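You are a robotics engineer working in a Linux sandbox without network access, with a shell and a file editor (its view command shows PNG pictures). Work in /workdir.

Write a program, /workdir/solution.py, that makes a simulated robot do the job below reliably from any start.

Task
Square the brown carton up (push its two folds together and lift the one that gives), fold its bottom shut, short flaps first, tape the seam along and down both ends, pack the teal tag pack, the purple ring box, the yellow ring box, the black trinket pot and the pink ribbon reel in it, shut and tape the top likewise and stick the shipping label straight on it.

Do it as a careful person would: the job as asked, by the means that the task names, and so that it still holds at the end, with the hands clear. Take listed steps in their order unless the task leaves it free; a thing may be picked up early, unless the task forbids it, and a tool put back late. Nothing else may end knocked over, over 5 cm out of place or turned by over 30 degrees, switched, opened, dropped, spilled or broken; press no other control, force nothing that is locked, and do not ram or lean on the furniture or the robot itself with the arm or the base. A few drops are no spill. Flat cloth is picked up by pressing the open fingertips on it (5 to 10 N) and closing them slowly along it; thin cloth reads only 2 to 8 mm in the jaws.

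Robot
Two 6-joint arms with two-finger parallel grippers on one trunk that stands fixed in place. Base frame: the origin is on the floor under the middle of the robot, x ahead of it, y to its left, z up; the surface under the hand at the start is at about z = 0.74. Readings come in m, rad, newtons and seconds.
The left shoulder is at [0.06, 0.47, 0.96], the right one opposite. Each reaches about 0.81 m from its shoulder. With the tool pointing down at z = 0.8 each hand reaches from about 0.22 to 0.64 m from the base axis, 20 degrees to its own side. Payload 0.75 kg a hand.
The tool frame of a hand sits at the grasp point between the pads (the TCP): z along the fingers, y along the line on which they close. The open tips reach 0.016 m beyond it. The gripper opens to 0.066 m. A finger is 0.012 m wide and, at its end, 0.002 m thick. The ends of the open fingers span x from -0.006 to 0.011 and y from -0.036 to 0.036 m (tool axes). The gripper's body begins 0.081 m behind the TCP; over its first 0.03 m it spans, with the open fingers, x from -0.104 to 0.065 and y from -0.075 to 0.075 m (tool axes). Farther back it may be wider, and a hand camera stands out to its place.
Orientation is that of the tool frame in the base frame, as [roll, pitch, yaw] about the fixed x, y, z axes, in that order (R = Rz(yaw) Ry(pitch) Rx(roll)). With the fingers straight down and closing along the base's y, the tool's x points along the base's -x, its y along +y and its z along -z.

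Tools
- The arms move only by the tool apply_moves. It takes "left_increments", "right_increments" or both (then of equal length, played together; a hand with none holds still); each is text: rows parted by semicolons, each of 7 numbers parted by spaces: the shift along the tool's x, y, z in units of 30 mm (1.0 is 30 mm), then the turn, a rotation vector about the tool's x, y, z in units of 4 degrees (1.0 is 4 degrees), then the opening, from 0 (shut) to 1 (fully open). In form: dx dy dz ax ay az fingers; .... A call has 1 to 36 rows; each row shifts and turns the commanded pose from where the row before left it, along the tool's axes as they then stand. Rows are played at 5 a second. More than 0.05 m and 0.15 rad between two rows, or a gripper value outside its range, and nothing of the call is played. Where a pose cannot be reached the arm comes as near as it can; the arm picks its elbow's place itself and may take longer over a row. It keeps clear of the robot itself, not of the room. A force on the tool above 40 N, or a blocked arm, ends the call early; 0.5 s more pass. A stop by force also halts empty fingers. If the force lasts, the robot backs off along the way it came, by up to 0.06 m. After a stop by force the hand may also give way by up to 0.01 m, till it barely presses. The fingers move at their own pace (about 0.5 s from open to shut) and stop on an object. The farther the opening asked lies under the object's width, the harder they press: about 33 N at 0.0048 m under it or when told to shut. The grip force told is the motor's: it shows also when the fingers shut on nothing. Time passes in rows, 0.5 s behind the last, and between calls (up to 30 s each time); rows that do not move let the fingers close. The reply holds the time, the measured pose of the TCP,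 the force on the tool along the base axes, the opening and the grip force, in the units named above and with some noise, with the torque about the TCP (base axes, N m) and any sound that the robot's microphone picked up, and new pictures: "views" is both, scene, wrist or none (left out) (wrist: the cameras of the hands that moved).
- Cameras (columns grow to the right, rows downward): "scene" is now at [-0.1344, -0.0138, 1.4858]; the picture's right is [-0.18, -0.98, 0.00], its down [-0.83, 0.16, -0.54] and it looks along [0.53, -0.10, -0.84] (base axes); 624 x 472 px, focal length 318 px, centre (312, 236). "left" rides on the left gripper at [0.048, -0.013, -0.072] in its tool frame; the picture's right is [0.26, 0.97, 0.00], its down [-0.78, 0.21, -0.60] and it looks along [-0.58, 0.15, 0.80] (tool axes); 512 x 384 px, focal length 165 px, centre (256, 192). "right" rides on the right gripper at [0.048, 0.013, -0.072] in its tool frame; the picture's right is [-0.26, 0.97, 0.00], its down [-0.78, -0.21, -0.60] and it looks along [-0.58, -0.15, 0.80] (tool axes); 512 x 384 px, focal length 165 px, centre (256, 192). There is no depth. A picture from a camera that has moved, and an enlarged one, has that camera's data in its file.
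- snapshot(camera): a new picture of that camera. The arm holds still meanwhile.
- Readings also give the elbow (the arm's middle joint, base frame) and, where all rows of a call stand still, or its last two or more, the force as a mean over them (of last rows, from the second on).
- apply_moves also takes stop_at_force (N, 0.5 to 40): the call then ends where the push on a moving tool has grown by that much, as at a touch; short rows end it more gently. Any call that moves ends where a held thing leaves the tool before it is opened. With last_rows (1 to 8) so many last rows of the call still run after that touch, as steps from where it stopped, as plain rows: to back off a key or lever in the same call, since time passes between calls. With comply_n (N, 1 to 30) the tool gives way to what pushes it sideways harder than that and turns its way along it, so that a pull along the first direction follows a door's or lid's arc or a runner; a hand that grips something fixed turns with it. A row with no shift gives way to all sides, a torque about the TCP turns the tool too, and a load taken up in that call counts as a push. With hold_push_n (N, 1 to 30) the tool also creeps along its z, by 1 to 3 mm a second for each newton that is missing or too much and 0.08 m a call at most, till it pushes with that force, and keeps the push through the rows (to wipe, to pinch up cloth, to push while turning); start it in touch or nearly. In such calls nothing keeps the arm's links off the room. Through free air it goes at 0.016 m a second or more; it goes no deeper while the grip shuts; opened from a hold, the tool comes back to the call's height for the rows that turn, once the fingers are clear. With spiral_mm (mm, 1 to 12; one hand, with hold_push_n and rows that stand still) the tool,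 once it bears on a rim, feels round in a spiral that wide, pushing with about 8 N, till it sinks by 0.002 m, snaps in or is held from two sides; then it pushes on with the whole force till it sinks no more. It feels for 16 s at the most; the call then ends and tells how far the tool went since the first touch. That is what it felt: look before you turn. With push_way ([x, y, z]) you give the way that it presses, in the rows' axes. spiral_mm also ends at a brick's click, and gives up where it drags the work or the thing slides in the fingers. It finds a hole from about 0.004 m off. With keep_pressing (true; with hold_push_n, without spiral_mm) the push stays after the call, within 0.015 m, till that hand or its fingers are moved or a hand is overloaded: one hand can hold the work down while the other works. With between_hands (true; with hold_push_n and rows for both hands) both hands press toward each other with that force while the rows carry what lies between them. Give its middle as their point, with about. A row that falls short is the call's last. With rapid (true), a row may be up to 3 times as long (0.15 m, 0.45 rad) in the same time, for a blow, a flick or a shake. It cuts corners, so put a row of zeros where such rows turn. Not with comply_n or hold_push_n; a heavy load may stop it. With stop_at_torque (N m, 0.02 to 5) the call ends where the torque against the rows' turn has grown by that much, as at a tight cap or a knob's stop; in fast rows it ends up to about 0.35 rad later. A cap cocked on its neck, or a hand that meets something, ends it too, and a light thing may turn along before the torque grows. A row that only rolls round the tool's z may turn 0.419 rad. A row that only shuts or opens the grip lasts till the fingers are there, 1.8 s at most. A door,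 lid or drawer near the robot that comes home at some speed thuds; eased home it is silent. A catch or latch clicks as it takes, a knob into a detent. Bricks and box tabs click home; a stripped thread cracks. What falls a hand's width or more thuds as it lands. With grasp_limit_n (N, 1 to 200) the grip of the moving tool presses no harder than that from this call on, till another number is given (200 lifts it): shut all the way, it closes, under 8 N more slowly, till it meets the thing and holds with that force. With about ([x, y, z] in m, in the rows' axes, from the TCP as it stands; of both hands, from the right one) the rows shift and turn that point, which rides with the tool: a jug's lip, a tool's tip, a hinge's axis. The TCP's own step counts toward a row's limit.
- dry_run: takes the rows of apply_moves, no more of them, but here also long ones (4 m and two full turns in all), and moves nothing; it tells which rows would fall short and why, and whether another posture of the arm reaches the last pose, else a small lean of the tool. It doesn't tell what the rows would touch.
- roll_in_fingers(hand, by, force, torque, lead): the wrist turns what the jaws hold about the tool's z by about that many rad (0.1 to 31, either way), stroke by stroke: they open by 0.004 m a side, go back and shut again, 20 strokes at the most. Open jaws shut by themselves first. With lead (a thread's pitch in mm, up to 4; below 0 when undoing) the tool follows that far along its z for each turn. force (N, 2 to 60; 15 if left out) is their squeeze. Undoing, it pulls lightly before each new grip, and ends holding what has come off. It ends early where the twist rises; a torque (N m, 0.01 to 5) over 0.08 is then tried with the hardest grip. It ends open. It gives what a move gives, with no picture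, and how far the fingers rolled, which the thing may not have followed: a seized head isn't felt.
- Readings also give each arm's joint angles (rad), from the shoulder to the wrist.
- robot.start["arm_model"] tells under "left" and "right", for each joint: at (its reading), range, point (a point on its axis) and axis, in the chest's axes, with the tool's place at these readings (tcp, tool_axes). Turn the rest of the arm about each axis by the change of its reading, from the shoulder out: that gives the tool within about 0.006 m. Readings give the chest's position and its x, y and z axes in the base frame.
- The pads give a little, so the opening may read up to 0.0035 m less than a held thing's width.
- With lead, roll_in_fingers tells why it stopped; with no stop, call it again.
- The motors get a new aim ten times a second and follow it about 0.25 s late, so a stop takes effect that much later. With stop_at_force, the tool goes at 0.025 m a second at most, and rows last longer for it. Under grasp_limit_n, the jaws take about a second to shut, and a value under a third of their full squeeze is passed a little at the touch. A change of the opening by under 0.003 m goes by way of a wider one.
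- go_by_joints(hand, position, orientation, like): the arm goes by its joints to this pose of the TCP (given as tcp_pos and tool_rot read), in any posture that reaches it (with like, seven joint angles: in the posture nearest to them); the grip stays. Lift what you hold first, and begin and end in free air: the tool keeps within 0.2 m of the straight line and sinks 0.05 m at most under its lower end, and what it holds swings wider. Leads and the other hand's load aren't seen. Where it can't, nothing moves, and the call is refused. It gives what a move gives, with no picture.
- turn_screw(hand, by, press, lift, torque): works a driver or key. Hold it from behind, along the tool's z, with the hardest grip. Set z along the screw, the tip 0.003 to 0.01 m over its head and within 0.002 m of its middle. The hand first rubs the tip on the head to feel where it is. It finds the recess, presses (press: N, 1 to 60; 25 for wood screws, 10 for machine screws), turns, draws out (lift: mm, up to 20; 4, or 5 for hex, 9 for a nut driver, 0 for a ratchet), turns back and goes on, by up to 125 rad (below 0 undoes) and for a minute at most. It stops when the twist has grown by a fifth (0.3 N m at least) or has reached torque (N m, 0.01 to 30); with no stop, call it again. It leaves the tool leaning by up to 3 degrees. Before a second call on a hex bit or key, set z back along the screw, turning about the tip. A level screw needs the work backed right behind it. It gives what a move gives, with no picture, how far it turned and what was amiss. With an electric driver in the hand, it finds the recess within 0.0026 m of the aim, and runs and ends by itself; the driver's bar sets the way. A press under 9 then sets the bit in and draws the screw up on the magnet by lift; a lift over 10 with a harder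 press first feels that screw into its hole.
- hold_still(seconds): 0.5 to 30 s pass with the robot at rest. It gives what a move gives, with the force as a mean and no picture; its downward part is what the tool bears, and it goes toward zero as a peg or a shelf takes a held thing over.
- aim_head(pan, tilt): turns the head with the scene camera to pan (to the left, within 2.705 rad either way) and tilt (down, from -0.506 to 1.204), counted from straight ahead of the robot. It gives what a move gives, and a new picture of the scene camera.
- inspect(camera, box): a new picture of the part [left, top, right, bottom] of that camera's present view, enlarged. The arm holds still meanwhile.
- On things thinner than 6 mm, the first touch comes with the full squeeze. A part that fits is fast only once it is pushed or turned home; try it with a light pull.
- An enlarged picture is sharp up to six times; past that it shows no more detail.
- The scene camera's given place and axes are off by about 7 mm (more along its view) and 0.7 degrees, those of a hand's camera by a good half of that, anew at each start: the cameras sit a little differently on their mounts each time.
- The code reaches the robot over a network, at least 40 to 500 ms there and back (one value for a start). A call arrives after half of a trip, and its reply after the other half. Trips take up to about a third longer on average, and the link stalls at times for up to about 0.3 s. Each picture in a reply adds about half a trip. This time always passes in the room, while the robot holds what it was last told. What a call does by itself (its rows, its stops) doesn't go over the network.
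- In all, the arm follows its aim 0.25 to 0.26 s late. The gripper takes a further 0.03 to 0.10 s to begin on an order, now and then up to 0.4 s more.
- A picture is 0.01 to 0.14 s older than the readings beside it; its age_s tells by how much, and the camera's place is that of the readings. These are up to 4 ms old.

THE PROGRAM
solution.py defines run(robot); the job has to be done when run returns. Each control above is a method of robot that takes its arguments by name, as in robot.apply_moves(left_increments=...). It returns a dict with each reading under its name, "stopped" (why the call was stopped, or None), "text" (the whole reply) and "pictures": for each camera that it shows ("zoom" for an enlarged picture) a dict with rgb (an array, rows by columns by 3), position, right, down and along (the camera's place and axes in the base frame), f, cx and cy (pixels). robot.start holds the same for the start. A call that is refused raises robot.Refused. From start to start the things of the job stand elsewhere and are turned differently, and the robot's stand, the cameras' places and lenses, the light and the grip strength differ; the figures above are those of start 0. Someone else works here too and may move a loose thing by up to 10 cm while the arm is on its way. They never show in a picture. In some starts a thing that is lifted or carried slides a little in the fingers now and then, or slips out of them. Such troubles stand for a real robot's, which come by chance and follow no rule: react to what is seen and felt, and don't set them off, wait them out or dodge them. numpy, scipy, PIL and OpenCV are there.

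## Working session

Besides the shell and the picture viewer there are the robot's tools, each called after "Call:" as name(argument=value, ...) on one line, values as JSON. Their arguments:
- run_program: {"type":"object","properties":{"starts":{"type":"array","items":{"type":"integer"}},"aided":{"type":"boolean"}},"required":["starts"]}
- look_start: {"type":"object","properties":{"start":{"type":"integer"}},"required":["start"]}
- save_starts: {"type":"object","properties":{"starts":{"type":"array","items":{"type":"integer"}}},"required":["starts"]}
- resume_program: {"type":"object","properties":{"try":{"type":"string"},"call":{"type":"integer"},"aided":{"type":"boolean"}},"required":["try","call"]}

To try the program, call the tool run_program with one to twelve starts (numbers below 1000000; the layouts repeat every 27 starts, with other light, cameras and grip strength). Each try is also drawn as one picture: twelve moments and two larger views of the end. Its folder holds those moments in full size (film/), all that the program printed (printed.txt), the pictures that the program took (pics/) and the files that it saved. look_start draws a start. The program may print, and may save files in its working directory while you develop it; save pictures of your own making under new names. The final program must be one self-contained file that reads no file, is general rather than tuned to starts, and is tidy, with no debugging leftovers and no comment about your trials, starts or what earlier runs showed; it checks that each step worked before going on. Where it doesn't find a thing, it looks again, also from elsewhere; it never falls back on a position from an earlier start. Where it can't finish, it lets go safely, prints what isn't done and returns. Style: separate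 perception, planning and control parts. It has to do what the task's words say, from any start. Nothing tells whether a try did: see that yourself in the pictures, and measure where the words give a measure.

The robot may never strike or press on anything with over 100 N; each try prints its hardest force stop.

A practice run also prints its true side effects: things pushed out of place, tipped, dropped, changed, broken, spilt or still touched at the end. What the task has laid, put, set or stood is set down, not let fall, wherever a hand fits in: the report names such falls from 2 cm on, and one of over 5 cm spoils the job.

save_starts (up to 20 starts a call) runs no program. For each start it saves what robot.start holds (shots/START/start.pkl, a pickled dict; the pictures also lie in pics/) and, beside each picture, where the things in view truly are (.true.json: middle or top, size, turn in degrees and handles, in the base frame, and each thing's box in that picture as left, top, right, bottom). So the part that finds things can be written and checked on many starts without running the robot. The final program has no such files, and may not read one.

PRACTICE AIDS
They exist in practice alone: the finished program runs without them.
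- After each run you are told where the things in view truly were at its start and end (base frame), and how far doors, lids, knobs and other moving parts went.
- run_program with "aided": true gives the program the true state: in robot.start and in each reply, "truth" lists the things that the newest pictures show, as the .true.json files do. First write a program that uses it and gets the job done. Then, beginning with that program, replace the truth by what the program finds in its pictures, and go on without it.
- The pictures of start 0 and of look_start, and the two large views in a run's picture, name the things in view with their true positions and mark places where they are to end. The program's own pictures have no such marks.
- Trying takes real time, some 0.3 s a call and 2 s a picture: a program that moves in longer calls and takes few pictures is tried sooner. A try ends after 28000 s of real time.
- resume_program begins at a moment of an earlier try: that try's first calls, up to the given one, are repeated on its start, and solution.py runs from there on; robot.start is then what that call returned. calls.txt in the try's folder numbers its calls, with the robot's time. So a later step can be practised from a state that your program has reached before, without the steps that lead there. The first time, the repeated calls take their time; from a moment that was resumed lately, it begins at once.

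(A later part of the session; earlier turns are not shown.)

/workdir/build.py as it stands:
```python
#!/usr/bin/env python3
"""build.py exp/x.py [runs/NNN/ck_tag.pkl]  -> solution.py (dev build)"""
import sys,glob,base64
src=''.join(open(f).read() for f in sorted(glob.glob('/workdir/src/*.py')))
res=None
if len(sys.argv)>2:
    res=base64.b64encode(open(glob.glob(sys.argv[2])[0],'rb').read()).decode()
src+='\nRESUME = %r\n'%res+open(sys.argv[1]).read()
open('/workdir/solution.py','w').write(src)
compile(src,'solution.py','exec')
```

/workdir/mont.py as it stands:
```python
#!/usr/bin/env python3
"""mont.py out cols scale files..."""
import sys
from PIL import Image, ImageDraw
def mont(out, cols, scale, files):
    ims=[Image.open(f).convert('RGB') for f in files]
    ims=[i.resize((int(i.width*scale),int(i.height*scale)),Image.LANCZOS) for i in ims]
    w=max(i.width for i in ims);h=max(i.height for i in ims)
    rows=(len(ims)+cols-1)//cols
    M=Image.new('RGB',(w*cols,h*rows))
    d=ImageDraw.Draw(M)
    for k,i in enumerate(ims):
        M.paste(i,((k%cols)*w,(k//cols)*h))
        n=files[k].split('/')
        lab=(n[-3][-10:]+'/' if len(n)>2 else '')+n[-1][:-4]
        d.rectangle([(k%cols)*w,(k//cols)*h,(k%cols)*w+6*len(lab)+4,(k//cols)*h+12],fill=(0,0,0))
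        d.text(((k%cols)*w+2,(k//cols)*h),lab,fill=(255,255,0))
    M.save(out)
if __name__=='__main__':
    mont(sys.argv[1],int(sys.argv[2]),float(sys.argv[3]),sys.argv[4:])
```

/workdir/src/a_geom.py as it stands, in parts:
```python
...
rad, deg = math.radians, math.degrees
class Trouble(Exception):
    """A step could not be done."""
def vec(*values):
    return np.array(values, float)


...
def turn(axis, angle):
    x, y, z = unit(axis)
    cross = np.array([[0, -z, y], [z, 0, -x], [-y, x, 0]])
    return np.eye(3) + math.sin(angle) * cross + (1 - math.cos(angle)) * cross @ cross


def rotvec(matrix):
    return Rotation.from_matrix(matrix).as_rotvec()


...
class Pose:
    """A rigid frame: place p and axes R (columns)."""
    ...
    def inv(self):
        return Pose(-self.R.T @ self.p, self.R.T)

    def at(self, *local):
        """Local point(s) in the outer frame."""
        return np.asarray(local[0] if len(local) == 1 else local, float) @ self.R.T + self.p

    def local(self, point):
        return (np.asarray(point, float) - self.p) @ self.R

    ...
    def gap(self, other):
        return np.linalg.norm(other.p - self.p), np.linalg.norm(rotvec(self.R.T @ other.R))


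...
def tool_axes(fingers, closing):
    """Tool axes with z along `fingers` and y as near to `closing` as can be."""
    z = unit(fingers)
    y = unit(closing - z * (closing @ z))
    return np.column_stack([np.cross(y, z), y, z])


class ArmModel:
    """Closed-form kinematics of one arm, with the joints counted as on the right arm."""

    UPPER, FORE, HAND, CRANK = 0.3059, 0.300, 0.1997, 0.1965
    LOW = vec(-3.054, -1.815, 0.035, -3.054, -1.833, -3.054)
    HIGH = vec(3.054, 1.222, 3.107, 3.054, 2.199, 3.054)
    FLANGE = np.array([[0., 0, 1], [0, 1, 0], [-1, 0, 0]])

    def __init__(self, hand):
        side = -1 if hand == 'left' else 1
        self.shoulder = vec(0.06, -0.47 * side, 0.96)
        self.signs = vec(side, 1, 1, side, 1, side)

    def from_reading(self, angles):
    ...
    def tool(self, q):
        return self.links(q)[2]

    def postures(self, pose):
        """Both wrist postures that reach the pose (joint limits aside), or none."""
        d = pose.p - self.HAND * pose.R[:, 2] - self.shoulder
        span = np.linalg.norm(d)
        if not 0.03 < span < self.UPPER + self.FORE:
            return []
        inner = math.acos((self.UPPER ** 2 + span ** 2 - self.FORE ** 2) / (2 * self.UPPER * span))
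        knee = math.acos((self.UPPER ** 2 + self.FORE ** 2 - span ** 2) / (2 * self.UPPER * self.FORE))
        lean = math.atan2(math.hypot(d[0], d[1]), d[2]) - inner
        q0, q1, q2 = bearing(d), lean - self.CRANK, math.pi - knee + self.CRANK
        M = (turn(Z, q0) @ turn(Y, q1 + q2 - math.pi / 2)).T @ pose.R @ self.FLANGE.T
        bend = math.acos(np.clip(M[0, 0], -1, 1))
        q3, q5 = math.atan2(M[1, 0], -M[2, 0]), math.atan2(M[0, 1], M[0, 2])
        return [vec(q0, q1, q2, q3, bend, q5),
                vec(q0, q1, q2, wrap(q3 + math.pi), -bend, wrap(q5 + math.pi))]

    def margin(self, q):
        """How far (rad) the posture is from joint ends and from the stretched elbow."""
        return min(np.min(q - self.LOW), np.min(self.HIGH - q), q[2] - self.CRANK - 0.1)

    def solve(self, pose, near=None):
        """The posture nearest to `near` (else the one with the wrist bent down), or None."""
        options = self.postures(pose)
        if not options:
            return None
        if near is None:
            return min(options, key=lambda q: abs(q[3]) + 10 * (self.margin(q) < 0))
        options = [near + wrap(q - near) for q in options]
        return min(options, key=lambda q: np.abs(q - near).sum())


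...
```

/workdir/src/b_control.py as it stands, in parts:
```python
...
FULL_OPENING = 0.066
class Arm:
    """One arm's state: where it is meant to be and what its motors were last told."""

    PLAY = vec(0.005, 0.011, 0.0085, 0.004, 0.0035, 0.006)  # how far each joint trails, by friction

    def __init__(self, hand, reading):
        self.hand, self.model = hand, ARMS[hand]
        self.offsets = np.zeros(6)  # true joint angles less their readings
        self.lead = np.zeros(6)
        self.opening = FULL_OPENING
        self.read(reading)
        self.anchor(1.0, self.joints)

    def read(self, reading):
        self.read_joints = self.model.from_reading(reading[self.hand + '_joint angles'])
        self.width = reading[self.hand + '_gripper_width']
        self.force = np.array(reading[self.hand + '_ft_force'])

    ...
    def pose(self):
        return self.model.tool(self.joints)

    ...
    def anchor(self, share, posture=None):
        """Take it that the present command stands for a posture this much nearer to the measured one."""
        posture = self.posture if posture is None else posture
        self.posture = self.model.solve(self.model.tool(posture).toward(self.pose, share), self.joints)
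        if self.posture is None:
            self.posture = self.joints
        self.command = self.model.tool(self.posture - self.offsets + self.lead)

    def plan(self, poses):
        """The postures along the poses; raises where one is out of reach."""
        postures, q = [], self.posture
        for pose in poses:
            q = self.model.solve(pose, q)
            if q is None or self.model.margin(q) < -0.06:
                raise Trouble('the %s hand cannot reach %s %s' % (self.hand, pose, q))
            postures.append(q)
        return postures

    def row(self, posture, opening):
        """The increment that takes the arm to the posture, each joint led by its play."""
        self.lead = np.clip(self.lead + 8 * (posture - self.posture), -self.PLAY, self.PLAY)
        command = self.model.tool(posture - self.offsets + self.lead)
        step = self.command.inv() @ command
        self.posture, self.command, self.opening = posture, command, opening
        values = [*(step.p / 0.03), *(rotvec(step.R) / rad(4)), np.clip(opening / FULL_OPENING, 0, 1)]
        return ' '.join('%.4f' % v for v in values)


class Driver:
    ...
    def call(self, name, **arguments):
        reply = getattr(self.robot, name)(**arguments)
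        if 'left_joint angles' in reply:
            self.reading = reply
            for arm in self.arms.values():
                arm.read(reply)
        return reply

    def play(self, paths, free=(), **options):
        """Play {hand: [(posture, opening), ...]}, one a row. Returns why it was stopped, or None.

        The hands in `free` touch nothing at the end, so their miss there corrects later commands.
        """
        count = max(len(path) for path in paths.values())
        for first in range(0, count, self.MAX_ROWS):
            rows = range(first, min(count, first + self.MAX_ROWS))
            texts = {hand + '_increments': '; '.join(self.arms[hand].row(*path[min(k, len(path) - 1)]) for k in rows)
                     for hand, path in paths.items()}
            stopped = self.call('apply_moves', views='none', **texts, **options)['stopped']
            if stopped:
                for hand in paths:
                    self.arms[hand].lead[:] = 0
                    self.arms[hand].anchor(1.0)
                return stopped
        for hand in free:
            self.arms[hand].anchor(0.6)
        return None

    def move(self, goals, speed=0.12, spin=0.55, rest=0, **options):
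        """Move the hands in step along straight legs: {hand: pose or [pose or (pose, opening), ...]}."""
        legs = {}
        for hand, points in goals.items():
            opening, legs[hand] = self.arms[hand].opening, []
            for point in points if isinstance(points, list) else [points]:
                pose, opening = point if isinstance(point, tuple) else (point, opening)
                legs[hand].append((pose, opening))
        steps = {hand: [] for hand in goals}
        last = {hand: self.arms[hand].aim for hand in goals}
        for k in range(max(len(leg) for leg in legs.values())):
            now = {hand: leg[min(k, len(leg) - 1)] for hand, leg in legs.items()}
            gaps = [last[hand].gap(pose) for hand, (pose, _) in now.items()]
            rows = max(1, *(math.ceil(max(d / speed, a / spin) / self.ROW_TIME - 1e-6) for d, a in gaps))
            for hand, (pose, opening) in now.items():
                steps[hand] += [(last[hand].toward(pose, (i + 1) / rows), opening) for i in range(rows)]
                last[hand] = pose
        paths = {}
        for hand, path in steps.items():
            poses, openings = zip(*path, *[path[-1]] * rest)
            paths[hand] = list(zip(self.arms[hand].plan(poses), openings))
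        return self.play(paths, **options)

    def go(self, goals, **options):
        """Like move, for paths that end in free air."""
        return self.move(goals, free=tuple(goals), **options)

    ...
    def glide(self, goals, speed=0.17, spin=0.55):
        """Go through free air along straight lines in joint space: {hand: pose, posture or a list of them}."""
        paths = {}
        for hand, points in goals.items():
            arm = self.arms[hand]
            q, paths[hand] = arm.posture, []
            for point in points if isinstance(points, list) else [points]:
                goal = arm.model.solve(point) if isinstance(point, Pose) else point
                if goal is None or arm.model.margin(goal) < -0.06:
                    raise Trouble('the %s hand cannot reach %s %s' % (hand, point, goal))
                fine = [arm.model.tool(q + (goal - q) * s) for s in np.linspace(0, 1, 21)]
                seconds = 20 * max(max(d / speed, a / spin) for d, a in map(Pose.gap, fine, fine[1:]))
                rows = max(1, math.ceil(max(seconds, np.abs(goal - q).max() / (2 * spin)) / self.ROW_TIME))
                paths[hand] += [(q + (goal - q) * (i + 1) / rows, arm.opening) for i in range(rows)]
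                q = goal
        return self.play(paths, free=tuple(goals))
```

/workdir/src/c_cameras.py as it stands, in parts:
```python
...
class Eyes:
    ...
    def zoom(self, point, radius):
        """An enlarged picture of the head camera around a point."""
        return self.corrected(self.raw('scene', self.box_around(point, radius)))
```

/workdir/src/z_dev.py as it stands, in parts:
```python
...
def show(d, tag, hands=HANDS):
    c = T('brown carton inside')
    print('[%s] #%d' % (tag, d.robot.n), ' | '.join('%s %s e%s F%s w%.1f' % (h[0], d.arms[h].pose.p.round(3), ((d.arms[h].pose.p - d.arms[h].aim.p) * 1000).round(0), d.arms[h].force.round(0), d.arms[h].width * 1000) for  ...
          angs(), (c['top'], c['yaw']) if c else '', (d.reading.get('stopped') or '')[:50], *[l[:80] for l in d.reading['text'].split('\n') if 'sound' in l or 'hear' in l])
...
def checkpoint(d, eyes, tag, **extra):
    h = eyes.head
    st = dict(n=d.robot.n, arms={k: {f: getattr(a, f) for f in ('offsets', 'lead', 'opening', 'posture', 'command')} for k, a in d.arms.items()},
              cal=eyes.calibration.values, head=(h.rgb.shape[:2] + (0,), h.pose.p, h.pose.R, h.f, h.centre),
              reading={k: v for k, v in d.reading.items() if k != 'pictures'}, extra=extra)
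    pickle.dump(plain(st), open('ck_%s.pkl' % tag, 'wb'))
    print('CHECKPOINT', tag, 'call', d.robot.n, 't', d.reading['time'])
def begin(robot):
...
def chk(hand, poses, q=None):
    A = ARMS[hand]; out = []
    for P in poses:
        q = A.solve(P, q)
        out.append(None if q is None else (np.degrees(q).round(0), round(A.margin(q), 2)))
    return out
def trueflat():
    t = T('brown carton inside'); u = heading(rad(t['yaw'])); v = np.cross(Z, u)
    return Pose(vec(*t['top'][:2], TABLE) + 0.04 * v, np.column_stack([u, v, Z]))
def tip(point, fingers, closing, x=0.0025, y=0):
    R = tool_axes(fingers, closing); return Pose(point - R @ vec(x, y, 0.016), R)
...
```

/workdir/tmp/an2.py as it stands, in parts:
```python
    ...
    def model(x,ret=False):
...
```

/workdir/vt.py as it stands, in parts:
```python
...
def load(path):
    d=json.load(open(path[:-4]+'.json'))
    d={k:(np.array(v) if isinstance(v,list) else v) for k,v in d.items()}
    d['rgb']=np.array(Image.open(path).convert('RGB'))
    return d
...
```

Call:
resume_program(try="020_start7", call=29)

```text
start 7: the program ran to its end; ended at 71 s after 22 calls; force stops 0; side effects: none; picture: runs/022_start7/film.png
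truly, at the start (base frame, m): brown carton middle [0.419, -0.052, 0.742], turned -85.0 degrees; teal tag pack middle [0.54, 0.212, 0.76], turned -90.0 degrees; brown carton inside top [0.379, -0.055, 0.818], turned -85.0 degrees; purple ring box middle [0.369, 0.262, 0.768], turned -90.0 degrees; yellow ring box middle [0.369, 0.162, 0.768], turned -90.0 degrees; black trinket pot middle [0.456, 0.262, 0.771], turned -90.0 degrees; pink ribbon reel middle [0.456, 0.162, 0.761], turned -90.0 degrees; shipping label middle [0.66, 0.194, 0.815], turned -89.0 degrees; brown carton left bottom flap middle [0.336, -0.023, 0.748], turned to 0.0 degrees (shut 90.0, open 0.0); brown carton front bottom flap middle [0.335, -0.058, 0.742], turned to 0.0 degrees (shut 90.0, open 0.0); black work board middle [0.454, 0.212, 0.744], turned -90.0 degrees; brown carton left wall middle [0.416, -0.017, 0.748], turned to 2.0 degrees (shut 90.0, open 0.0); brown carton back bottom flap middle [0.347, -0.208, 0.751], turned to 0.0 degrees (shut 90.0, open 0.0); brown carton back wall middle [0.431, -0.201, 0.751], turned to 178.0 degrees (shut 90.0, open 0.0); brown carton left top flap middle [0.496, -0.01, 0.748], turned to 0.0 degrees (shut 90.0, open 0.0); brown carton front top flap middle [0.502, -0.045, 0.742], turned to 0.0 degrees (shut 90.0, open 0.0)
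truly, at the end (base frame, m): brown carton middle [0.419, -0.051, 0.742], turned -85.0 degrees; teal tag pack middle [0.54, 0.212, 0.76], turned -90.0 degrees; brown carton inside top [0.38, -0.055, 0.819], turned -85.0 degrees; purple ring box middle [0.369, 0.262, 0.768], turned -90.0 degrees; yellow ring box middle [0.369, 0.162, 0.768], turned -90.0 degrees; black trinket pot middle [0.456, 0.262, 0.771], turned -90.0 degrees; pink ribbon reel middle [0.456, 0.162, 0.761], turned -90.0 degrees; shipping label middle [0.66, 0.194, 0.815], turned -89.0 degrees; brown carton back bottom flap middle [0.347, -0.208, 0.751], turned to 0.5 degrees (shut 90.0, open 0.0); brown carton right bottom flap middle [0.354, -0.242, 0.744], turned to -0.1 degrees (shut 90.0, open 0.0); brown carton back wall middle [0.431, -0.201, 0.751], turned to 178.0 degrees (shut 90.0, open 0.0); brown carton front bottom flap middle [0.335, -0.058, 0.742], turned to 0.0 degrees (shut 90.0, open 0.0); brown carton left bottom flap middle [0.337, -0.023, 0.748], turned to 0.0 degrees (shut 90.0, open 0.0); brown carton back top flap middle [0.515, -0.194, 0.751], turned to 0.0 degrees (shut 90.0, open 0.0); brown carton left wall middle [0.416, -0.016, 0.748], turned to 2.0 degrees (shut 90.0, open 0.0); brown carton front top flap middle [0.503, -0.045, 0.742], turned to 0.0 degrees (shut 90.0, open 0.0)
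truly, parts that move: brown carton left bottom flap turns from 90 (shut) to 0 (open) degrees: 0 at the start, 0 to 0 on the way, 0 at the end; brown carton front bottom flap turns from 90 (shut) to 0 (open) degrees: 0 at the start, 0 to 0 on the way, 0 at the end; brown carton left wall turns from 90 (shut) to 0 (open) degrees: 2 at the start, 2 to 2 on the way, 2 at the end; brown carton back bottom flap turns from 90 (shut) to 0 (open) degrees: 0 at the start, 0 to 0.5 on the way, 0.5 at the end; brown carton back wall turns from 90 (shut) to 0 (open) degrees: 178 at the start, 178 to 178 on the way, 178 at the end; brown carton left top flap turns from 90 (shut) to 0 (open) degrees: 0 at the start, 0 to 0 on the way, 0 at the end; brown carton front top flap turns from 90 (shut) to 0 (open) degrees: 0 at the start, 0 to 0 on the way, 0 at the end; brown carton right bottom flap turns from 90 (shut) to 0 (open) degrees: -0 at the start, -0.1 to -0 on the way, -0.1 at the end
Frsz [-6. -0. 16.] err [  0. -20.   2.  -2.  12.   1.] lead [ 0. 11. -2. -0. -4.  0.] tau [-0.1 -4.5 -0.2 -0.   1.1  0. ] moved [ 0. -0.  0.] False
Frsz [-3.  0. 26.] err [  0. -29. -11.  -2.  17.   1.] lead [-0. 11.  8. -0. -4.  0.] tau [ 0.1 -8.8 -3.3  0.   0.4  0. ] moved [ 0. -0. -0.] False
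Frsz [-6. -8. 20.] err [-34. -30.  -4. -16.  15.  -9.] lead [ 5. 11.  2.  2.  0.  6.] tau [-2.7 -6.1 -0.9 -0.8  1.1  0. ] moved [-0. -0. -0.] False
Frsz [4. 0. 8.] err [  5.  -5. -15.   3.   5.  -0.] lead [ -5. -11.   8.  -0.  -4.  -6.] tau [ 0.1 -3.7 -3.1  0.  -0.8  0. ] moved [-1. -1. -0.] False
Frsz [-18.   1.  27.] err [ -2. -18.  11.  -6.  -4.   0.] lead [ 0. 11. -8. -1. -4.  2.] tau [ 0.4 -5.8  3.3 -0.1 -0.8  0. ] moved [ 1.  1. -0.] False
Frsz [-20.   0.  28.] err [ -3. -35.  -6.  -4.  10.  -3.] lead [ 0. 11.  8. -3. -4.  4.] tau [ 0.2 -5.9  3.9 -0.1 -0.7  0. ] moved [ 0.  1. -0.] False
Frsz [-18.   0.  27.] err [-62. -33.   7. -76.  -0.  19.] lead [ 5. 11. -3.  4.  4. -6.] tau [ 0.1 -5.9  3.3 -0.  -0.9  0. ] moved [ 0.  1. -0.] False
Frsz [ 2.  1. -1.] err [-61.  -9. -14. -76.   5.  17.] lead [ -5. -10.   8.  -4.  -4.   6.] tau [ 0.3  0.  -0.6 -0.1 -0.1  0. ] moved [ 10. -10.   0.] False
Frsz [-9. -1. 13.] err [  0. -16.   6.  -9. -15.  12.] lead [ 0. 11. -8.  4.  4. -6.] tau [-0.3 -2.7  2.  -0.5 -2.2  0. ] moved [-0.  0. -0.] False
Frsz [-2. -3. 21.] err [ -1. -26.  -8.  10. -19.   2.] lead [-5. 11.  8.  4.  4. -6.] tau [-1.2 -7.1 -2.5  0.7 -1.5  0. ] moved [0. 0. 0.] False
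Frsz [-4. -8. 12.] err [-34. -10.  -7. -13. -10.  -6.] lead [  5. -11.   8.   4.   4.   6.] tau [-2.9 -3.9 -1.  -0.5 -0.4  0. ] moved [-1. -0. -0.] False
Frsz [ 3. -0.  4.] err [ 10. -10. -11.  12.   8.   7.] lead [ -5. -11.   8.  -4.  -4.  -6.] tau [-0.1 -2.1 -2.   0.6  0.2  0. ] moved [-0. -0.  0.] False
```

```bash
cd /workdir
python3 - <<'E'
s=open('/workdir/src/a_geom.py').read()
s=s.replace('''    def postures(self, pose):''','''    def torques(self, q, force, point):
        """Joint torques that exert the force at a point given in the tool's frame."""
        here = self.tool(q).at(point)
        return np.array([(self.tool(q + step).at(point) - here) @ force / 1e-5 for step in 1e-5 * np.eye(6)])

    def postures(self, pose):''')
open('/workdir/src/a_geom.py','w').write(s)
s=open('/workdir/src/b_control.py').read()
s=s.replace('''by friction

''','''by friction
    STIFFNESS = vec(80, 250, 250, 50, 80, 30)  # N m / rad

''')
s=s.replace('''        self.lead = np.zeros(6)
''','''        self.lead = np.zeros(6)
        self.strain = np.zeros(6)  # what the joints are told beyond their place, to bear or exert a force
''')
s=s.replace("self.model.tool(self.posture - self.offsets + self.lead)","self.model.tool(self.posture - self.offsets + self.lead + self.strain)")
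s=s.replace("def row(self, posture, opening):","def row(self, posture, opening, push=None):")
s=s.replace('''        command = self.model.tool(posture - self.offsets + self.lead)
''','''        self.strain = np.zeros(6) if push is None else self.model.torques(posture, push, np.zeros(3)) / self.STIFFNESS
        command = self.model.tool(posture - self.offsets + self.lead + self.strain)
''')
s=s.replace("self.arms[hand].lead[:] = 0\n","self.arms[hand].lead[:] = self.arms[hand].strain[:] = 0\n")
s=s.replace("def move(self, goals, speed=0.12, spin=0.55, rest=0, **options):","def move(self, goals, speed=0.12, spin=0.55, rest=0, push={}, **options):")
s=s.replace("paths[hand] = list(zip(self.arms[hand].plan(poses), openings))","paths[hand] = [(q, opening, push.get(hand)) for q, opening in zip(self.arms[hand].plan(poses), openings)]")
open('/workdir/src/b_control.py','w').write(s)
s=open('/workdir/src/z_dev.py').read()
s=s.replace("('offsets', 'lead',","('offsets', 'lead', 'strain',")
open('/workdir/src/z_dev.py','w').write(s)
E
cat > exp/e15.py <<'E'
def run(robot):
    d,eyes,st=begin(robot)
    C=trueflat(); u,v=C.R[:,0],C.R[:,1]
    w=turn(Z,rad(-25))@v
    def L(uu,vv,h,tau=40): return tip(C.at(uu,vv,h),w*math.sin(rad(tau))-Z*math.cos(rad(tau)),-w,x=0.0025,y=-0.002)
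    def Rr(uu,vv,h,tau=15): return tip(C.at(uu,vv,h),-u*math.sin(rad(tau))-Z*math.cos(rad(tau)),v,x=0.011)
    def where(): print('   tip',C.local(d.left.pose.at(0.0025,-0.002,0.016)))
    d.left.opening=0
    print(chk('left',[L(0,-0.14,0.007),L(0,-0.08,0.007)]),chk('right',[Rr(0.09,0.0,0.01),Rr(0.27,0,0)]))
    d.glide({'left':[L(0,-0.14,0.25),L(0,-0.14,0.07)],'right':[Rr(0.09,0,0.25),Rr(0.09,0,0.06)]})
    d.go({'left':L(0,-0.14,0.02),'right':Rr(0.09,0,0.025)},speed=0.08); show(d,'low'); where()
    d.move({'right':Rr(0.09,0,0.010)},speed=0.05); d.move({'right':Rr(0.09,0,0.010)},push={'right':-12*Z}); show(d,'pin',['right'])
    d.move({'left':L(0,-0.14,-0.01)},stop_at_force=4); show(d,'touch',['left']); where()
    h=C.local(d.left.pose.at(0.0025,-0.002,0.016))[2]+0.004
    d.go({'left':L(0,-0.14,h+0.002)},speed=0.04); where()
    d.go({'left':L(0,-0.128,h)},speed=0.04); where()
    d.move({'left':L(0,-0.112,h)},speed=0.04); show(d,'in',['left']); where()
    checkpoint(d,eyes,'in',C=C)
    def arc(th,r=0.065): return L(0,-0.045-r*math.cos(rad(th)),h+r*math.sin(rad(th)))
    for t in (10,20,35):
        d.move({'left':arc(t)},speed=0.04); show(d,'arc%d'%t,['left'])
    d.move({'left':L(0,-0.08,0.02)},speed=0.04); show(d,'under',['left'])
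    d.move({'left':L(0,-0.075,h)},speed=0.04); show(d,'down',['left'])
    d.move({'left':L(0,-0.075,h)},push={'left':-8*Z}); show(d,'pin',['left'])
    eyes.zoom(C.at(0.0,-0.05,0.02),0.12); show(d,'look',[])
    checkpoint(d,eyes,'arc',C=C)
E
./build.py exp/e15.py runs/020_start7/ck_cal.pkl
```

```text
(no output)
```

Call:
resume_program(try="020_start7", call=29, aided=true)

```text
start 7: the program ran to its end; ended at 69 s after 16 calls; force stops 0; side effects: carton back is still touched; picture: runs/023_start7/film.png
truly, at the start (base frame, m): brown carton middle [0.419, -0.052, 0.742], turned -85.0 degrees; teal tag pack middle [0.54, 0.212, 0.76], turned -90.0 degrees; brown carton inside top [0.379, -0.055, 0.818], turned -85.0 degrees; purple ring box middle [0.369, 0.262, 0.768], turned -90.0 degrees; yellow ring box middle [0.369, 0.162, 0.768], turned -90.0 degrees; black trinket pot middle [0.456, 0.262, 0.771], turned -90.0 degrees; pink ribbon reel middle [0.456, 0.162, 0.761], turned -90.0 degrees; shipping label middle [0.66, 0.194, 0.815], turned -89.0 degrees; brown carton left bottom flap middle [0.336, -0.023, 0.748], turned to 0.0 degrees (shut 90.0, open 0.0); brown carton front bottom flap middle [0.335, -0.058, 0.742], turned to 0.0 degrees (shut 90.0, open 0.0); black work board middle [0.454, 0.212, 0.744], turned -90.0 degrees; brown carton left wall middle [0.416, -0.017, 0.748], turned to 2.0 degrees (shut 90.0, open 0.0); brown carton back bottom flap middle [0.347, -0.208, 0.751], turned to 0.0 degrees (shut 90.0, open 0.0); brown carton back wall middle [0.431, -0.201, 0.751], turned to 178.0 degrees (shut 90.0, open 0.0); brown carton left top flap middle [0.496, -0.01, 0.748], turned to 0.0 degrees (shut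 90.0, open 0.0); brown carton front top flap middle [0.502, -0.045, 0.742], turned to 0.0 degrees (shut 90.0, open 0.0)
truly, at the end (base frame, m): brown carton middle [0.419, -0.052, 0.742], turned -85.0 degrees; teal tag pack middle [0.54, 0.212, 0.76], turned -90.0 degrees; purple ring box middle [0.369, 0.262, 0.768], turned -90.0 degrees; yellow ring box middle [0.369, 0.162, 0.768], turned -90.0 degrees; black trinket pot middle [0.456, 0.262, 0.771], turned -90.0 degrees; pink ribbon reel middle [0.456, 0.162, 0.761], turned -90.0 degrees; shipping label middle [0.66, 0.194, 0.815], turned -89.0 degrees; brown carton back wall middle [0.431, -0.201, 0.751], turned to 178.0 degrees (shut 90.0, open 0.0); brown carton back top flap middle [0.514, -0.194, 0.751], turned to 0.0 degrees (shut 90.0, open 0.0); brown carton left bottom flap middle [0.336, -0.023, 0.748], turned to 0.0 degrees (shut 90.0, open 0.0); brown carton back bottom flap middle [0.347, -0.208, 0.751], turned to 0.0 degrees (shut 90.0, open 0.0); brown carton front bottom flap middle [0.335, -0.058, 0.742], turned to 0.0 degrees (shut 90.0, open 0.0); brown carton right bottom flap middle [0.354, -0.242, 0.744], turned to -0.0 degrees (shut 90.0, open 0.0); brown carton left wall middle [0.416, -0.017, 0.748], turned to 2.0 degrees (shut 90.0, open 0.0); brown carton front top flap middle [0.502, -0.045, 0.742], turned to 0.1 degrees (shut 90.0, open 0.0); brown carton left top flap middle [0.496, -0.01, 0.748], turned to 0.0 degrees (shut 90.0, open 0.0)
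truly, parts that move: brown carton left bottom flap turns from 90 (shut) to 0 (open) degrees: 0 at the start, 0 to 0 on the way, 0 at the end; brown carton front bottom flap turns from 90 (shut) to 0 (open) degrees: 0 at the start, 0 to 0 on the way, 0 at the end; brown carton left wall turns from 90 (shut) to 0 (open) degrees: 2 at the start, 2 to 2 on the way, 2 at the end; brown carton back bottom flap turns from 90 (shut) to 0 (open) degrees: 0 at the start, 0 to 0 on the way, 0 at the end; brown carton back wall turns from 90 (shut) to 0 (open) degrees: 178 at the start, 178 to 178 on the way, 178 at the end; brown carton left top flap turns from 90 (shut) to 0 (open) degrees: 0 at the start, 0 to 0 on the way, 0 at the end; brown carton front top flap turns from 90 (shut) to 0 (open) degrees: 0 at the start, 0 to 0.1 on the way, 0.1 at the end; brown carton right bottom flap turns from 90 (shut) to 0 (open) degrees: -0 at the start, -0 to -0 on the way, -0 at the end
[(array([-80.,  49.,  82.,  57.,  41., 168.]), np.float64(0.12)), (array([-73.,  51.,  79.,  56.,  38., 175.]), np.float64(0.0))] [(array([ 35.,  39.,  94.,  20.,  42., 106.]), np.float64(0.55)), (array([ 12.,  32., 109.,  24.,  39.,  78.]), np.float64(0.66))]
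[low] #32 l [ 0.273 -0.079  0.83 ] e[ 1. -9. 24.] F[-0.  1.  4.] w0.0 | r [ 0.427 -0.157  0.798] e[-0. -1.  8.] F[ 1. -0.  1.] w66.1 bw=178 lw=2 ([0.379, -0.055, 0.818], -85.0) 
   tip [ 0.0239 -0.1383  0.0801]
[pin] #34 r [ 0.427 -0.157  0.768] e[-1. -1.  5.] F[-0.  1. 13.] w66.0 bw=178 lw=2 ([0.379, -0.055, 0.818], -85.0) 
[touch] #35 l [ 0.273 -0.079  0.83 ] e[  4. -22.  89.] F[0. 1. 4.] w0.0 bw=178 lw=2 ([0.379, -0.055, 0.818], -85.0) 
   tip [ 0.0239 -0.1383  0.0801]
   tip [ 0.007  -0.1383  0.1662]
   tip [ 0.0088 -0.1279  0.1226]
[in] #38 l [ 0.297 -0.057  0.847] e[-0. -3. 12.] F[-2.  4.  1.] w0.0 bw=178 lw=2 ([0.379, -0.055, 0.818], -85.0) 
   tip [ 0.0026 -0.1128  0.096 ]
CHECKPOINT in call 38 t 57.9
[arc10] #39 l [ 0.299 -0.056  0.854] e[-1. -1.  8.] F[ 0. -0. -3.] w0.0 bw=178 lw=2 ([0.379, -0.055, 0.818], -85.0) 
[arc20] #40 l [ 0.302 -0.056  0.867] e[-1. -1. 10.] F[ 1. -0. -3.] w0.0 bw=178 lw=2 ([0.379, -0.055, 0.818], -85.0) 
[arc35] #41 l [ 0.31  -0.053  0.88 ] e[-1.  0.  8.] F[ 1. -1. -3.] w0.0 bw=178 lw=2 ([0.379, -0.055, 0.818], -85.0) 
[under] #42 l [ 0.329 -0.055  0.783] e[ 1. -3. 12.] F[-2.  4.  1.] w0.0 bw=178 lw=2 ([0.379, -0.055, 0.818], -85.0) 
[down] #43 l [ 0.333 -0.052  0.843] e[-1. -1.  8.] F[-1.  0. -3.] w0.0 bw=178 lw=2 ([0.379, -0.055, 0.818], -85.0) 
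[pin] #44 l [ 0.332 -0.05   0.841] e[-2.  1.  6.] F[-1.  0. -1.] w0.0 bw=178 lw=2 ([0.379, -0.055, 0.818], -85.0) 
[look] #45  bw=178 lw=2 ([0.379, -0.055, 0.818], -85.0) 
CHECKPOINT arc call 45 t 68.6
```

```bash
cd /workdir && ls runs/023_start7/film runs/023_start7/pics; ./mont.py tmp/m.png 3 0.65 runs/023_start7/film/{06,07,09}*.png; python3 -c "
import pickle
s=pickle.load(open('runs/023_start7/ck_in.pkl','rb')); print(s['reading']['text'][:900])"
```

```text
runs/023_start7/film:
00_32s.png
01_41s.png
02_41s.png
03_47s.png
04_47s.png
05_54s.png
06_54s.png
07_60s.png
08_60s.png
09_68s.png
10_68s.png
11_69s.png

runs/023_start7/pics:
036_zoom.json
036_zoom.png
057_zoom.json
057_zoom.png
time: 57.9
left_tcp_pos: [0.3009, -0.0521, 0.8446]
left_tool_rot: [-2.468, -0.044, -1.881]
left_ft_force: [-2.0, 4.0, 0.6]
left_moment: [0.0, 0.0, 0.07]
left_gripper_width: 0.0
left_grasp_force: 25.7
left_joint angles: [1.316, 0.686, 0.0, 1.422, 2.334, -0.778, -0.031]
left_elbow: [0.1187, 0.2425, 1.1542]
right_tcp_pos: [0.4288, -0.1526, 0.769]
right_tool_rot: [3.136, -0.257, 1.634]
right_ft_force: [0.4, 0.0, 14.3]
right_moment: [0.01, -0.01, 0.03]
right_gripper_width: 0.066
right_grasp_force: 0.1
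right_joint angles: [0.623, 0.661, 0.0, 1.63, 0.325, 0.733, 1.902]
right_elbow: [0.2487, -0.3326, 1.1599]
left joints allow a turn about the tool's z of: [2.967, -2.967]
chest position: [-0.0001, 0.0001, 0.9599]
chest axes: [[1.0, 0.0, 0.0002], [0.0, 1.0, -0.0001], [-0.0002, 0.0001, 1.0]]
head pan, tilt: [-0.122, 0.881]
```

View /workdir/tmp/m.png

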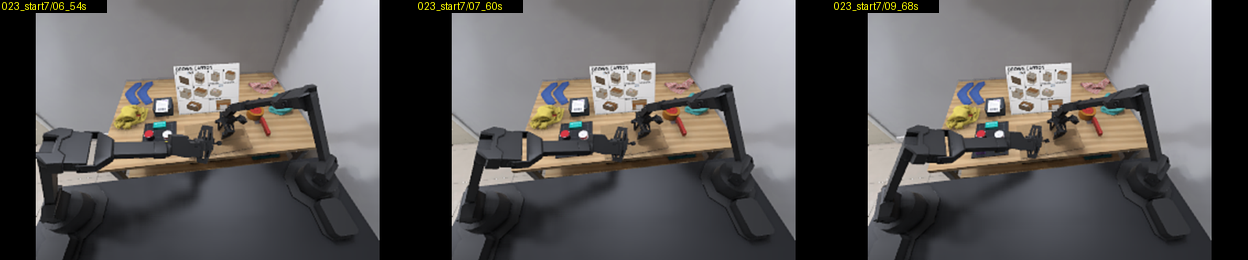

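```bash
cd /workdir && python3 - <<'E'
s=open('/workdir/src/a_geom.py').read()
s=s.replace("LOW = vec(-3.054, -1.815, 0.035, -3.054, -1.833, -3.054)","LOW = vec(-2.9, -1.73, 0.1, -2.9, -1.75, -2.9)").replace("HIGH = vec(3.054, 1.222, 3.107, 3.054, 2.199, 3.054)","HIGH = vec(2.9, 1.14, 3.0, 2.9, 2.1, 2.9)")
open('/workdir/src/a_geom.py','w').write(s)
s=open('/workdir/src/b_control.py').read()
s=s.replace("margin(q) < -0.06","margin(q) < 0").replace("margin(goal) < -0.06","margin(goal) < 0")
s=s.replace('''        for hand in free:
            self.arms[hand].anchor(0.6)
''','''        for hand in free:
            arm = self.arms[hand]
            miss = arm.pose.gap(arm.aim)[0]
            if miss > 0.012: print('  MISS', hand, round(miss, 3), arm.aim, self.reading['text'][:300].split('left_tcp')[0], self.reading['text'].split('head pan')[1])  # DEV
            arm.anchor(0.6 * min(1.0, 0.012 / max(miss, 1e-6)))
''')
open('/workdir/src/b_control.py','w').write(s)
E
sed -i 's/,-w,x=0.0025,y=-0.002)/,w,x=0.0025,y=0.002)/; s/at(0.0025,-0.002,0.016)/at(0.0025,0.002,0.016)/g' exp/e15.py; ./build.py exp/e15.py runs/020_start7/ck_cal.pkl
```

```text
(no output)
```

Call:
resume_program(try="020_start7", call=29, aided=true)

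```text
start 7: the program ran to its end; ended at 62 s after 15 calls; force stops 0; side effects: carton back is still touched; picture: runs/024_start7/film.png
truly, at the start (base frame, m): brown carton middle [0.419, -0.052, 0.742], turned -85.0 degrees; teal tag pack middle [0.54, 0.212, 0.76], turned -90.0 degrees; brown carton inside top [0.379, -0.055, 0.818], turned -85.0 degrees; purple ring box middle [0.369, 0.262, 0.768], turned -90.0 degrees; yellow ring box middle [0.369, 0.162, 0.768], turned -90.0 degrees; black trinket pot middle [0.456, 0.262, 0.771], turned -90.0 degrees; pink ribbon reel middle [0.456, 0.162, 0.761], turned -90.0 degrees; shipping label middle [0.66, 0.194, 0.815], turned -89.0 degrees; brown carton left bottom flap middle [0.336, -0.023, 0.748], turned to 0.0 degrees (shut 90.0, open 0.0); brown carton front bottom flap middle [0.335, -0.058, 0.742], turned to 0.0 degrees (shut 90.0, open 0.0); black work board middle [0.454, 0.212, 0.744], turned -90.0 degrees; brown carton left wall middle [0.416, -0.017, 0.748], turned to 2.0 degrees (shut 90.0, open 0.0); brown carton back bottom flap middle [0.347, -0.208, 0.751], turned to 0.0 degrees (shut 90.0, open 0.0); brown carton back wall middle [0.431, -0.201, 0.751], turned to 178.0 degrees (shut 90.0, open 0.0); brown carton left top flap middle [0.496, -0.01, 0.748], turned to 0.0 degrees (shut 90.0, open 0.0); brown carton front top flap middle [0.502, -0.045, 0.742], turned to 0.0 degrees (shut 90.0, open 0.0)
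truly, at the end (base frame, m): brown carton middle [0.419, -0.052, 0.742], turned -85.0 degrees; teal tag pack middle [0.54, 0.212, 0.76], turned -90.0 degrees; purple ring box middle [0.369, 0.262, 0.768], turned -90.0 degrees; yellow ring box middle [0.369, 0.162, 0.768], turned -90.0 degrees; black trinket pot middle [0.456, 0.262, 0.771], turned -90.0 degrees; pink ribbon reel middle [0.456, 0.162, 0.761], turned -90.0 degrees; shipping label middle [0.66, 0.194, 0.815], turned -89.0 degrees; brown carton back wall middle [0.431, -0.201, 0.751], turned to 178.0 degrees (shut 90.0, open 0.0); brown carton back bottom flap middle [0.347, -0.208, 0.751], turned to 0.0 degrees (shut 90.0, open 0.0); brown carton back top flap middle [0.514, -0.194, 0.751], turned to 0.0 degrees (shut 90.0, open 0.0); brown carton right bottom flap middle [0.354, -0.242, 0.744], turned to -0.0 degrees (shut 90.0, open 0.0); brown carton front bottom flap middle [0.335, -0.058, 0.742], turned to -0.0 degrees (shut 90.0, open 0.0); brown carton front top flap middle [0.502, -0.045, 0.742], turned to 0.1 degrees (shut 90.0, open 0.0); brown carton left bottom flap middle [0.336, -0.023, 0.748], turned to 0.0 degrees (shut 90.0, open 0.0); brown carton left wall middle [0.416, -0.017, 0.748], turned to 2.0 degrees (shut 90.0, open 0.0); brown carton left top flap middle [0.496, -0.01, 0.748], turned to 0.0 degrees (shut 90.0, open 0.0)
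truly, parts that move: brown carton left bottom flap turns from 90 (shut) to 0 (open) degrees: 0 at the start, 0 to 0 on the way, 0 at the end; brown carton front bottom flap turns from 90 (shut) to 0 (open) degrees: 0 at the start, 0 to 0 on the way, -0 at the end; brown carton left wall turns from 90 (shut) to 0 (open) degrees: 2 at the start, 2 to 2 on the way, 2 at the end; brown carton back bottom flap turns from 90 (shut) to 0 (open) degrees: 0 at the start, 0 to 0 on the way, 0 at the end; brown carton back wall turns from 90 (shut) to 0 (open) degrees: 178 at the start, 178 to 178 on the way, 178 at the end; brown carton left top flap turns from 90 (shut) to 0 (open) degrees: 0 at the start, 0 to 0 on the way, 0 at the end; brown carton front top flap turns from 90 (shut) to 0 (open) degrees: 0 at the start, 0 to 0.1 on the way, 0.1 at the end; brown carton right bottom flap turns from 90 (shut) to 0 (open) degrees: -0 at the start, -0 to -0 on the way, -0 at the end
[(array([-80.,  50.,  81.,  56.,  42., -11.]), np.float64(0.27)), (array([-73.,  51.,  78.,  56.,  38.,  -4.]), np.float64(0.24))] [(array([ 35.,  39.,  94.,  20.,  42., 106.]), np.float64(0.47)), (array([ 12.,  32., 109.,  24.,  39.,  78.]), np.float64(0.57))]
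  MISS left 0.053 Pose([ 0.2674 -0.062   0.771 ], z=[ 0.604 -0.22  -0.766], y=[ 0.72  -0.262  0.643]) time: 42.0
 , tilt: [-0.122, 0.881]
  MISS right 0.02 Pose([ 0.428  -0.1559  0.7776], z=[-0.023  0.258 -0.966], y=[0.996 0.087 0.   ]) time: 42.0
 , tilt: [-0.122, 0.881]
[low] #31 l [ 0.27  -0.059  0.823] e[ 2.  2. 45.] F[ 0. -1.  3.] w0.0 | r [ 0.426 -0.156  0.797] e[-1. -0. 12.] F[1. 1. 2.] w66.1 bw=178 lw=2 ([0.379, -0.055, 0.818], -85.0) 
   tip [-0.0029 -0.1371  0.0726]
[pin] #33 r [ 0.425 -0.16   0.768] e[-3. -4.  6.] F[1. 1. 9.] w66.0 bw=178 lw=2 ([0.379, -0.055, 0.819], -85.0) 
[touch] #34 l [ 0.27  -0.059  0.824] e[ 3.  3. 83.] F[ 0. -1.  4.] w0.0 bw=178 lw=2 ([0.379, -0.055, 0.819], -85.0) 
   tip [-0.0028 -0.137   0.0727]
  MISS left 0.077 Pose([ 0.2674 -0.062   0.8296], z=[ 0.604 -0.22  -0.766], y=[ 0.72  -0.262  0.643]) time: 48.5
 , tilt: [-0.122, 0.881]
   tip [-0.0031 -0.1382  0.1553]
  MISS left 0.077 Pose([ 0.2794 -0.061   0.8276], z=[ 0.604 -0.22  -0.766], y=[ 0.72  -0.262  0.643]) time: 49.8
 , tilt: [-0.122, 0.881]
   tip [-0.0015 -0.1225  0.1531]
[in] #37 l [ 0.298 -0.058  0.895] e[ 3.  1. 67.] F[ 0. -1.  1.] w0.0 bw=178 lw=2 ([0.379, -0.055, 0.819], -85.0) 
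   tip [-0.0014 -0.1089  0.1436]
CHECKPOINT in call 37 t 51.4
[arc10] #38 l [ 0.302 -0.057  0.901] e[ 3.  3. 62.] F[-1. -0. -2.] w0.0 bw=178 lw=2 ([0.379, -0.055, 0.819], -85.0) 
[arc20] #39 l [ 0.303 -0.057  0.911] e[ 2.  2. 61.] F[ 0. -0. -2.] w0.0 bw=178 lw=2 ([0.379, -0.055, 0.819], -85.0) 
[arc35] #40 l [ 0.312 -0.056  0.927] e[ 3.  2. 63.] F[ 1. -0. -2.] w0.0 bw=178 lw=2 ([0.379, -0.055, 0.819], -85.0) 
[under] #41 l [ 0.331 -0.055  0.841] e[ 4.  2. 70.] F[ 1. -1.  1.] w0.0 bw=178 lw=2 ([0.379, -0.055, 0.819], -85.0) 
[down] #42 l [ 0.334 -0.052  0.89 ] e[ 2.  4. 62.] F[ 0. -0. -3.] w0.0 bw=178 lw=2 ([0.379, -0.055, 0.819], -85.0) 
[pin] #43 l [ 0.333 -0.05   0.886] e[ 1.  7. 58.] F[ 0. -3. -1.] w0.0 bw=178 lw=2 ([0.379, -0.055, 0.819], -85.0) 
[look] #44  bw=178 lw=2 ([0.379, -0.055, 0.819], -85.0) 
CHECKPOINT arc call 44 t 61.6
```

```bash
cd /workdir && cat >> src/z_dev.py <<'E'
def dry(d, paths):
    texts = {}
    for h, poses in paths.items():
        last = d.arms[h].command; rows = []
        for P in poses:
            s = last.inv() @ P; last = P
            rows.append(' '.join('%.4f' % v for v in [*(s.p / 0.03), *(rotvec(s.R) / rad(4)), d.arms[h].opening / FULL_OPENING]))
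        texts[h + '_increments'] = '; '.join(rows)
    return d.robot.dry_run(**texts)
E
cat > exp/e16.py <<'E'
import re
def run(robot):
    d,eyes,st=begin(robot)
    d.glide({'right':Pose([0.36,-0.2,1.0],tool_axes(-Z,Y))})
    first=True
    for tau,cl in ((0,Y),(0,X),(25,Y),(40,Y),(40,X),(60,Y)):
        out=[]
        for x in (0.22,0.26,0.30,0.34,0.38):
            R=tool_axes(X*math.sin(rad(tau))-Z*math.cos(rad(tau)),cl)
            zs=[0.98]+list(np.arange(0.92,0.735,-0.01))
            r=dry(d,{'right':[Pose([x,-0.12,z],R) for z in zs]})
            if first or (tau,x)==(40,0.26): print(r.keys(),r['text'][:700]); first=False
            m=re.search(r'rows? (\d+)',r['text']); out.append(round(zs[int(m.group(1))-1],2) if m and 'short' in r['text'] else None)
        print(tau,cl,out)
E
./build.py exp/e16.py runs/020_start7/ck_cal.pkl
```

```text
(no output)
```

Call:
resume_program(try="020_start7", call=29)

```text
start 7: the program ran to its end; ended at 45 s after 31 calls; force stops 0; side effects: none; picture: runs/025_start7/film.png
truly, at the start (base frame, m): brown carton middle [0.419, -0.052, 0.742], turned -85.0 degrees; teal tag pack middle [0.54, 0.212, 0.76], turned -90.0 degrees; brown carton inside top [0.379, -0.055, 0.818], turned -85.0 degrees; purple ring box middle [0.369, 0.262, 0.768], turned -90.0 degrees; yellow ring box middle [0.369, 0.162, 0.768], turned -90.0 degrees; black trinket pot middle [0.456, 0.262, 0.771], turned -90.0 degrees; pink ribbon reel middle [0.456, 0.162, 0.761], turned -90.0 degrees; shipping label middle [0.66, 0.194, 0.815], turned -89.0 degrees; brown carton left bottom flap middle [0.336, -0.023, 0.748], turned to 0.0 degrees (shut 90.0, open 0.0); brown carton front bottom flap middle [0.335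, -0.058, 0.742], turned to 0.0 degrees (shut 90.0, open 0.0); black work board middle [0.454, 0.212, 0.744], turned -90.0 degrees; brown carton left wall middle [0.416, -0.017, 0.748], turned to 2.0 degrees (shut 90.0, open 0.0); brown carton back bottom flap middle [0.347, -0.208, 0.751], turned to 0.0 degrees (shut 90.0, open 0.0); brown carton back wall middle [0.431, -0.201, 0.751], turned to 178.0 degrees (shut 90.0, open 0.0); brown carton left top flap middle [0.496, -0.01, 0.748], turned to 0.0 degrees (shut 90.0, open 0.0); brown carton front top flap middle [0.502, -0.045, 0.742], turned to 0.0 degrees (shut 90.0, open 0.0)
truly, at the end (base frame, m): brown carton middle [0.419, -0.052, 0.742], turned -85.0 degrees; teal tag pack middle [0.54, 0.212, 0.76], turned -90.0 degrees; brown carton inside top [0.379, -0.055, 0.818], turned -85.0 degrees; purple ring box middle [0.369, 0.262, 0.768], turned -90.0 degrees; yellow ring box middle [0.369, 0.162, 0.768], turned -90.0 degrees; black trinket pot middle [0.456, 0.262, 0.771], turned -90.0 degrees; pink ribbon reel middle [0.456, 0.162, 0.761], turned -90.0 degrees; shipping label middle [0.66, 0.194, 0.815], turned -89.0 degrees; brown carton back bottom flap middle [0.347, -0.208, 0.751], turned to 0.0 degrees (shut 90.0, open 0.0); brown carton back wall middle [0.431, -0.201, 0.751], turned to 178.0 degrees (shut 90.0, open 0.0); brown carton right bottom flap middle [0.354, -0.242, 0.744], turned to -0.0 degrees (shut 90.0, open 0.0); brown carton back top flap middle [0.514, -0.194, 0.751], turned to 0.0 degrees (shut 90.0, open 0.0); brown carton front bottom flap middle [0.335, -0.058, 0.742], turned to 0.0 degrees (shut 90.0, open 0.0); brown carton left bottom flap middle [0.336, -0.023, 0.748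], turned to 0.0 degrees (shut 90.0, open 0.0); brown carton left wall middle [0.416, -0.017, 0.748], turned to 2.0 degrees (shut 90.0, open 0.0); brown carton front top flap middle [0.502, -0.045, 0.742], turned to 0.0 degrees (shut 90.0, open 0.0)
truly, parts that move: brown carton left bottom flap turns from 90 (shut) to 0 (open) degrees: 0 at the start, 0 to 0 on the way, 0 at the end; brown carton front bottom flap turns from 90 (shut) to 0 (open) degrees: 0 at the start, 0 to 0 on the way, 0 at the end; brown carton left wall turns from 90 (shut) to 0 (open) degrees: 2 at the start, 2 to 2 on the way, 2 at the end; brown carton back bottom flap turns from 90 (shut) to 0 (open) degrees: 0 at the start, 0 to 0 on the way, 0 at the end; brown carton back wall turns from 90 (shut) to 0 (open) degrees: 178 at the start, 178 to 178 on the way, 178 at the end; brown carton left top flap turns from 90 (shut) to 0 (open) degrees: 0 at the start, 0 to 0 on the way, 0 at the end; brown carton front top flap turns from 90 (shut) to 0 (open) degrees: 0 at the start, 0 to 0 on the way, 0 at the end; brown carton right bottom flap turns from 90 (shut) to 0 (open) degrees: -0 at the start, -0 to -0 on the way, -0 at the end
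dict_keys(['stopped', 'text', 'right hand would fall short', 'pictures']) right hand would fall short: row 19, 20 (row 19: the arm would meet the robot's body; short by 0.011 m and 0.0 rad; no clear posture reaches the last pose from here; it does with the tool turned by [0.0, 0.262, 0.0] rad about the base axes)
0 [0. 1. 0.] [np.float64(0.75), None, None, None, None]
0 [1. 0. 0.] [np.float64(0.81), None, None, None, None]
25 [0. 1. 0.] [np.float64(0.78), np.float64(0.78), None, None, None]
dict_keys(['stopped', 'text', 'right hand would fall short', 'pictures']) right hand would fall short: row 14, 15, 16, 17, 18, 19, 20 (row 14: the arm would meet the robot's body; short by 0.012 m and 0.0 rad; no clear posture reaches the last pose from here; it does with the tool turned by [-0.279, 0.367, -0.244] rad about the base axes)
40 [0. 1. 0.] [np.float64(0.81), np.float64(0.8), None, None, None]
dict_keys(['stopped', 'text', 'right hand would fall short', 'pictures']) right hand would fall short: row 1, 2, 3, 4, 5, 6, 7, 8, 9, 10, 11, 12, 13, 14, 15, 16, 17, 18, 19, 20 (row 1: joint 6 at its end (1 is at the shoulder); short by 0.012 m and 0.14 rad; no clear posture reaches the last pose from here)
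40 [1. 0. 0.] [0.98, 0.98, 0.98, np.float64(0.92), np.float64(0.92)]
60 [0. 1. 0.] [np.float64(0.84), np.float64(0.84), np.float64(0.79), np.float64(0.76), None]
```

```bash
cd /workdir
python3 - <<'E'
s=open('/workdir/src/b_control.py').read()
s=s.replace('''            stopped = self.call('apply_moves',''','''            for key, why in self.call('dry_run', **texts).items():
                if key.endswith('would fall short') and why:
                    raise Trouble('the %s: %s' % (key, why))
            stopped = self.call('apply_moves',''')
open('/workdir/src/b_control.py','w').write(s)
E
sed -i 's/rad(-25))@v/rad(-45))@v/; s/h,tau=40)/h,tau=32)/; s/-0\.14,/-0.137,/g' exp/e15.py; ./build.py exp/e15.py runs/020_start7/ck_cal.pkl
```

```text
(no output)
```

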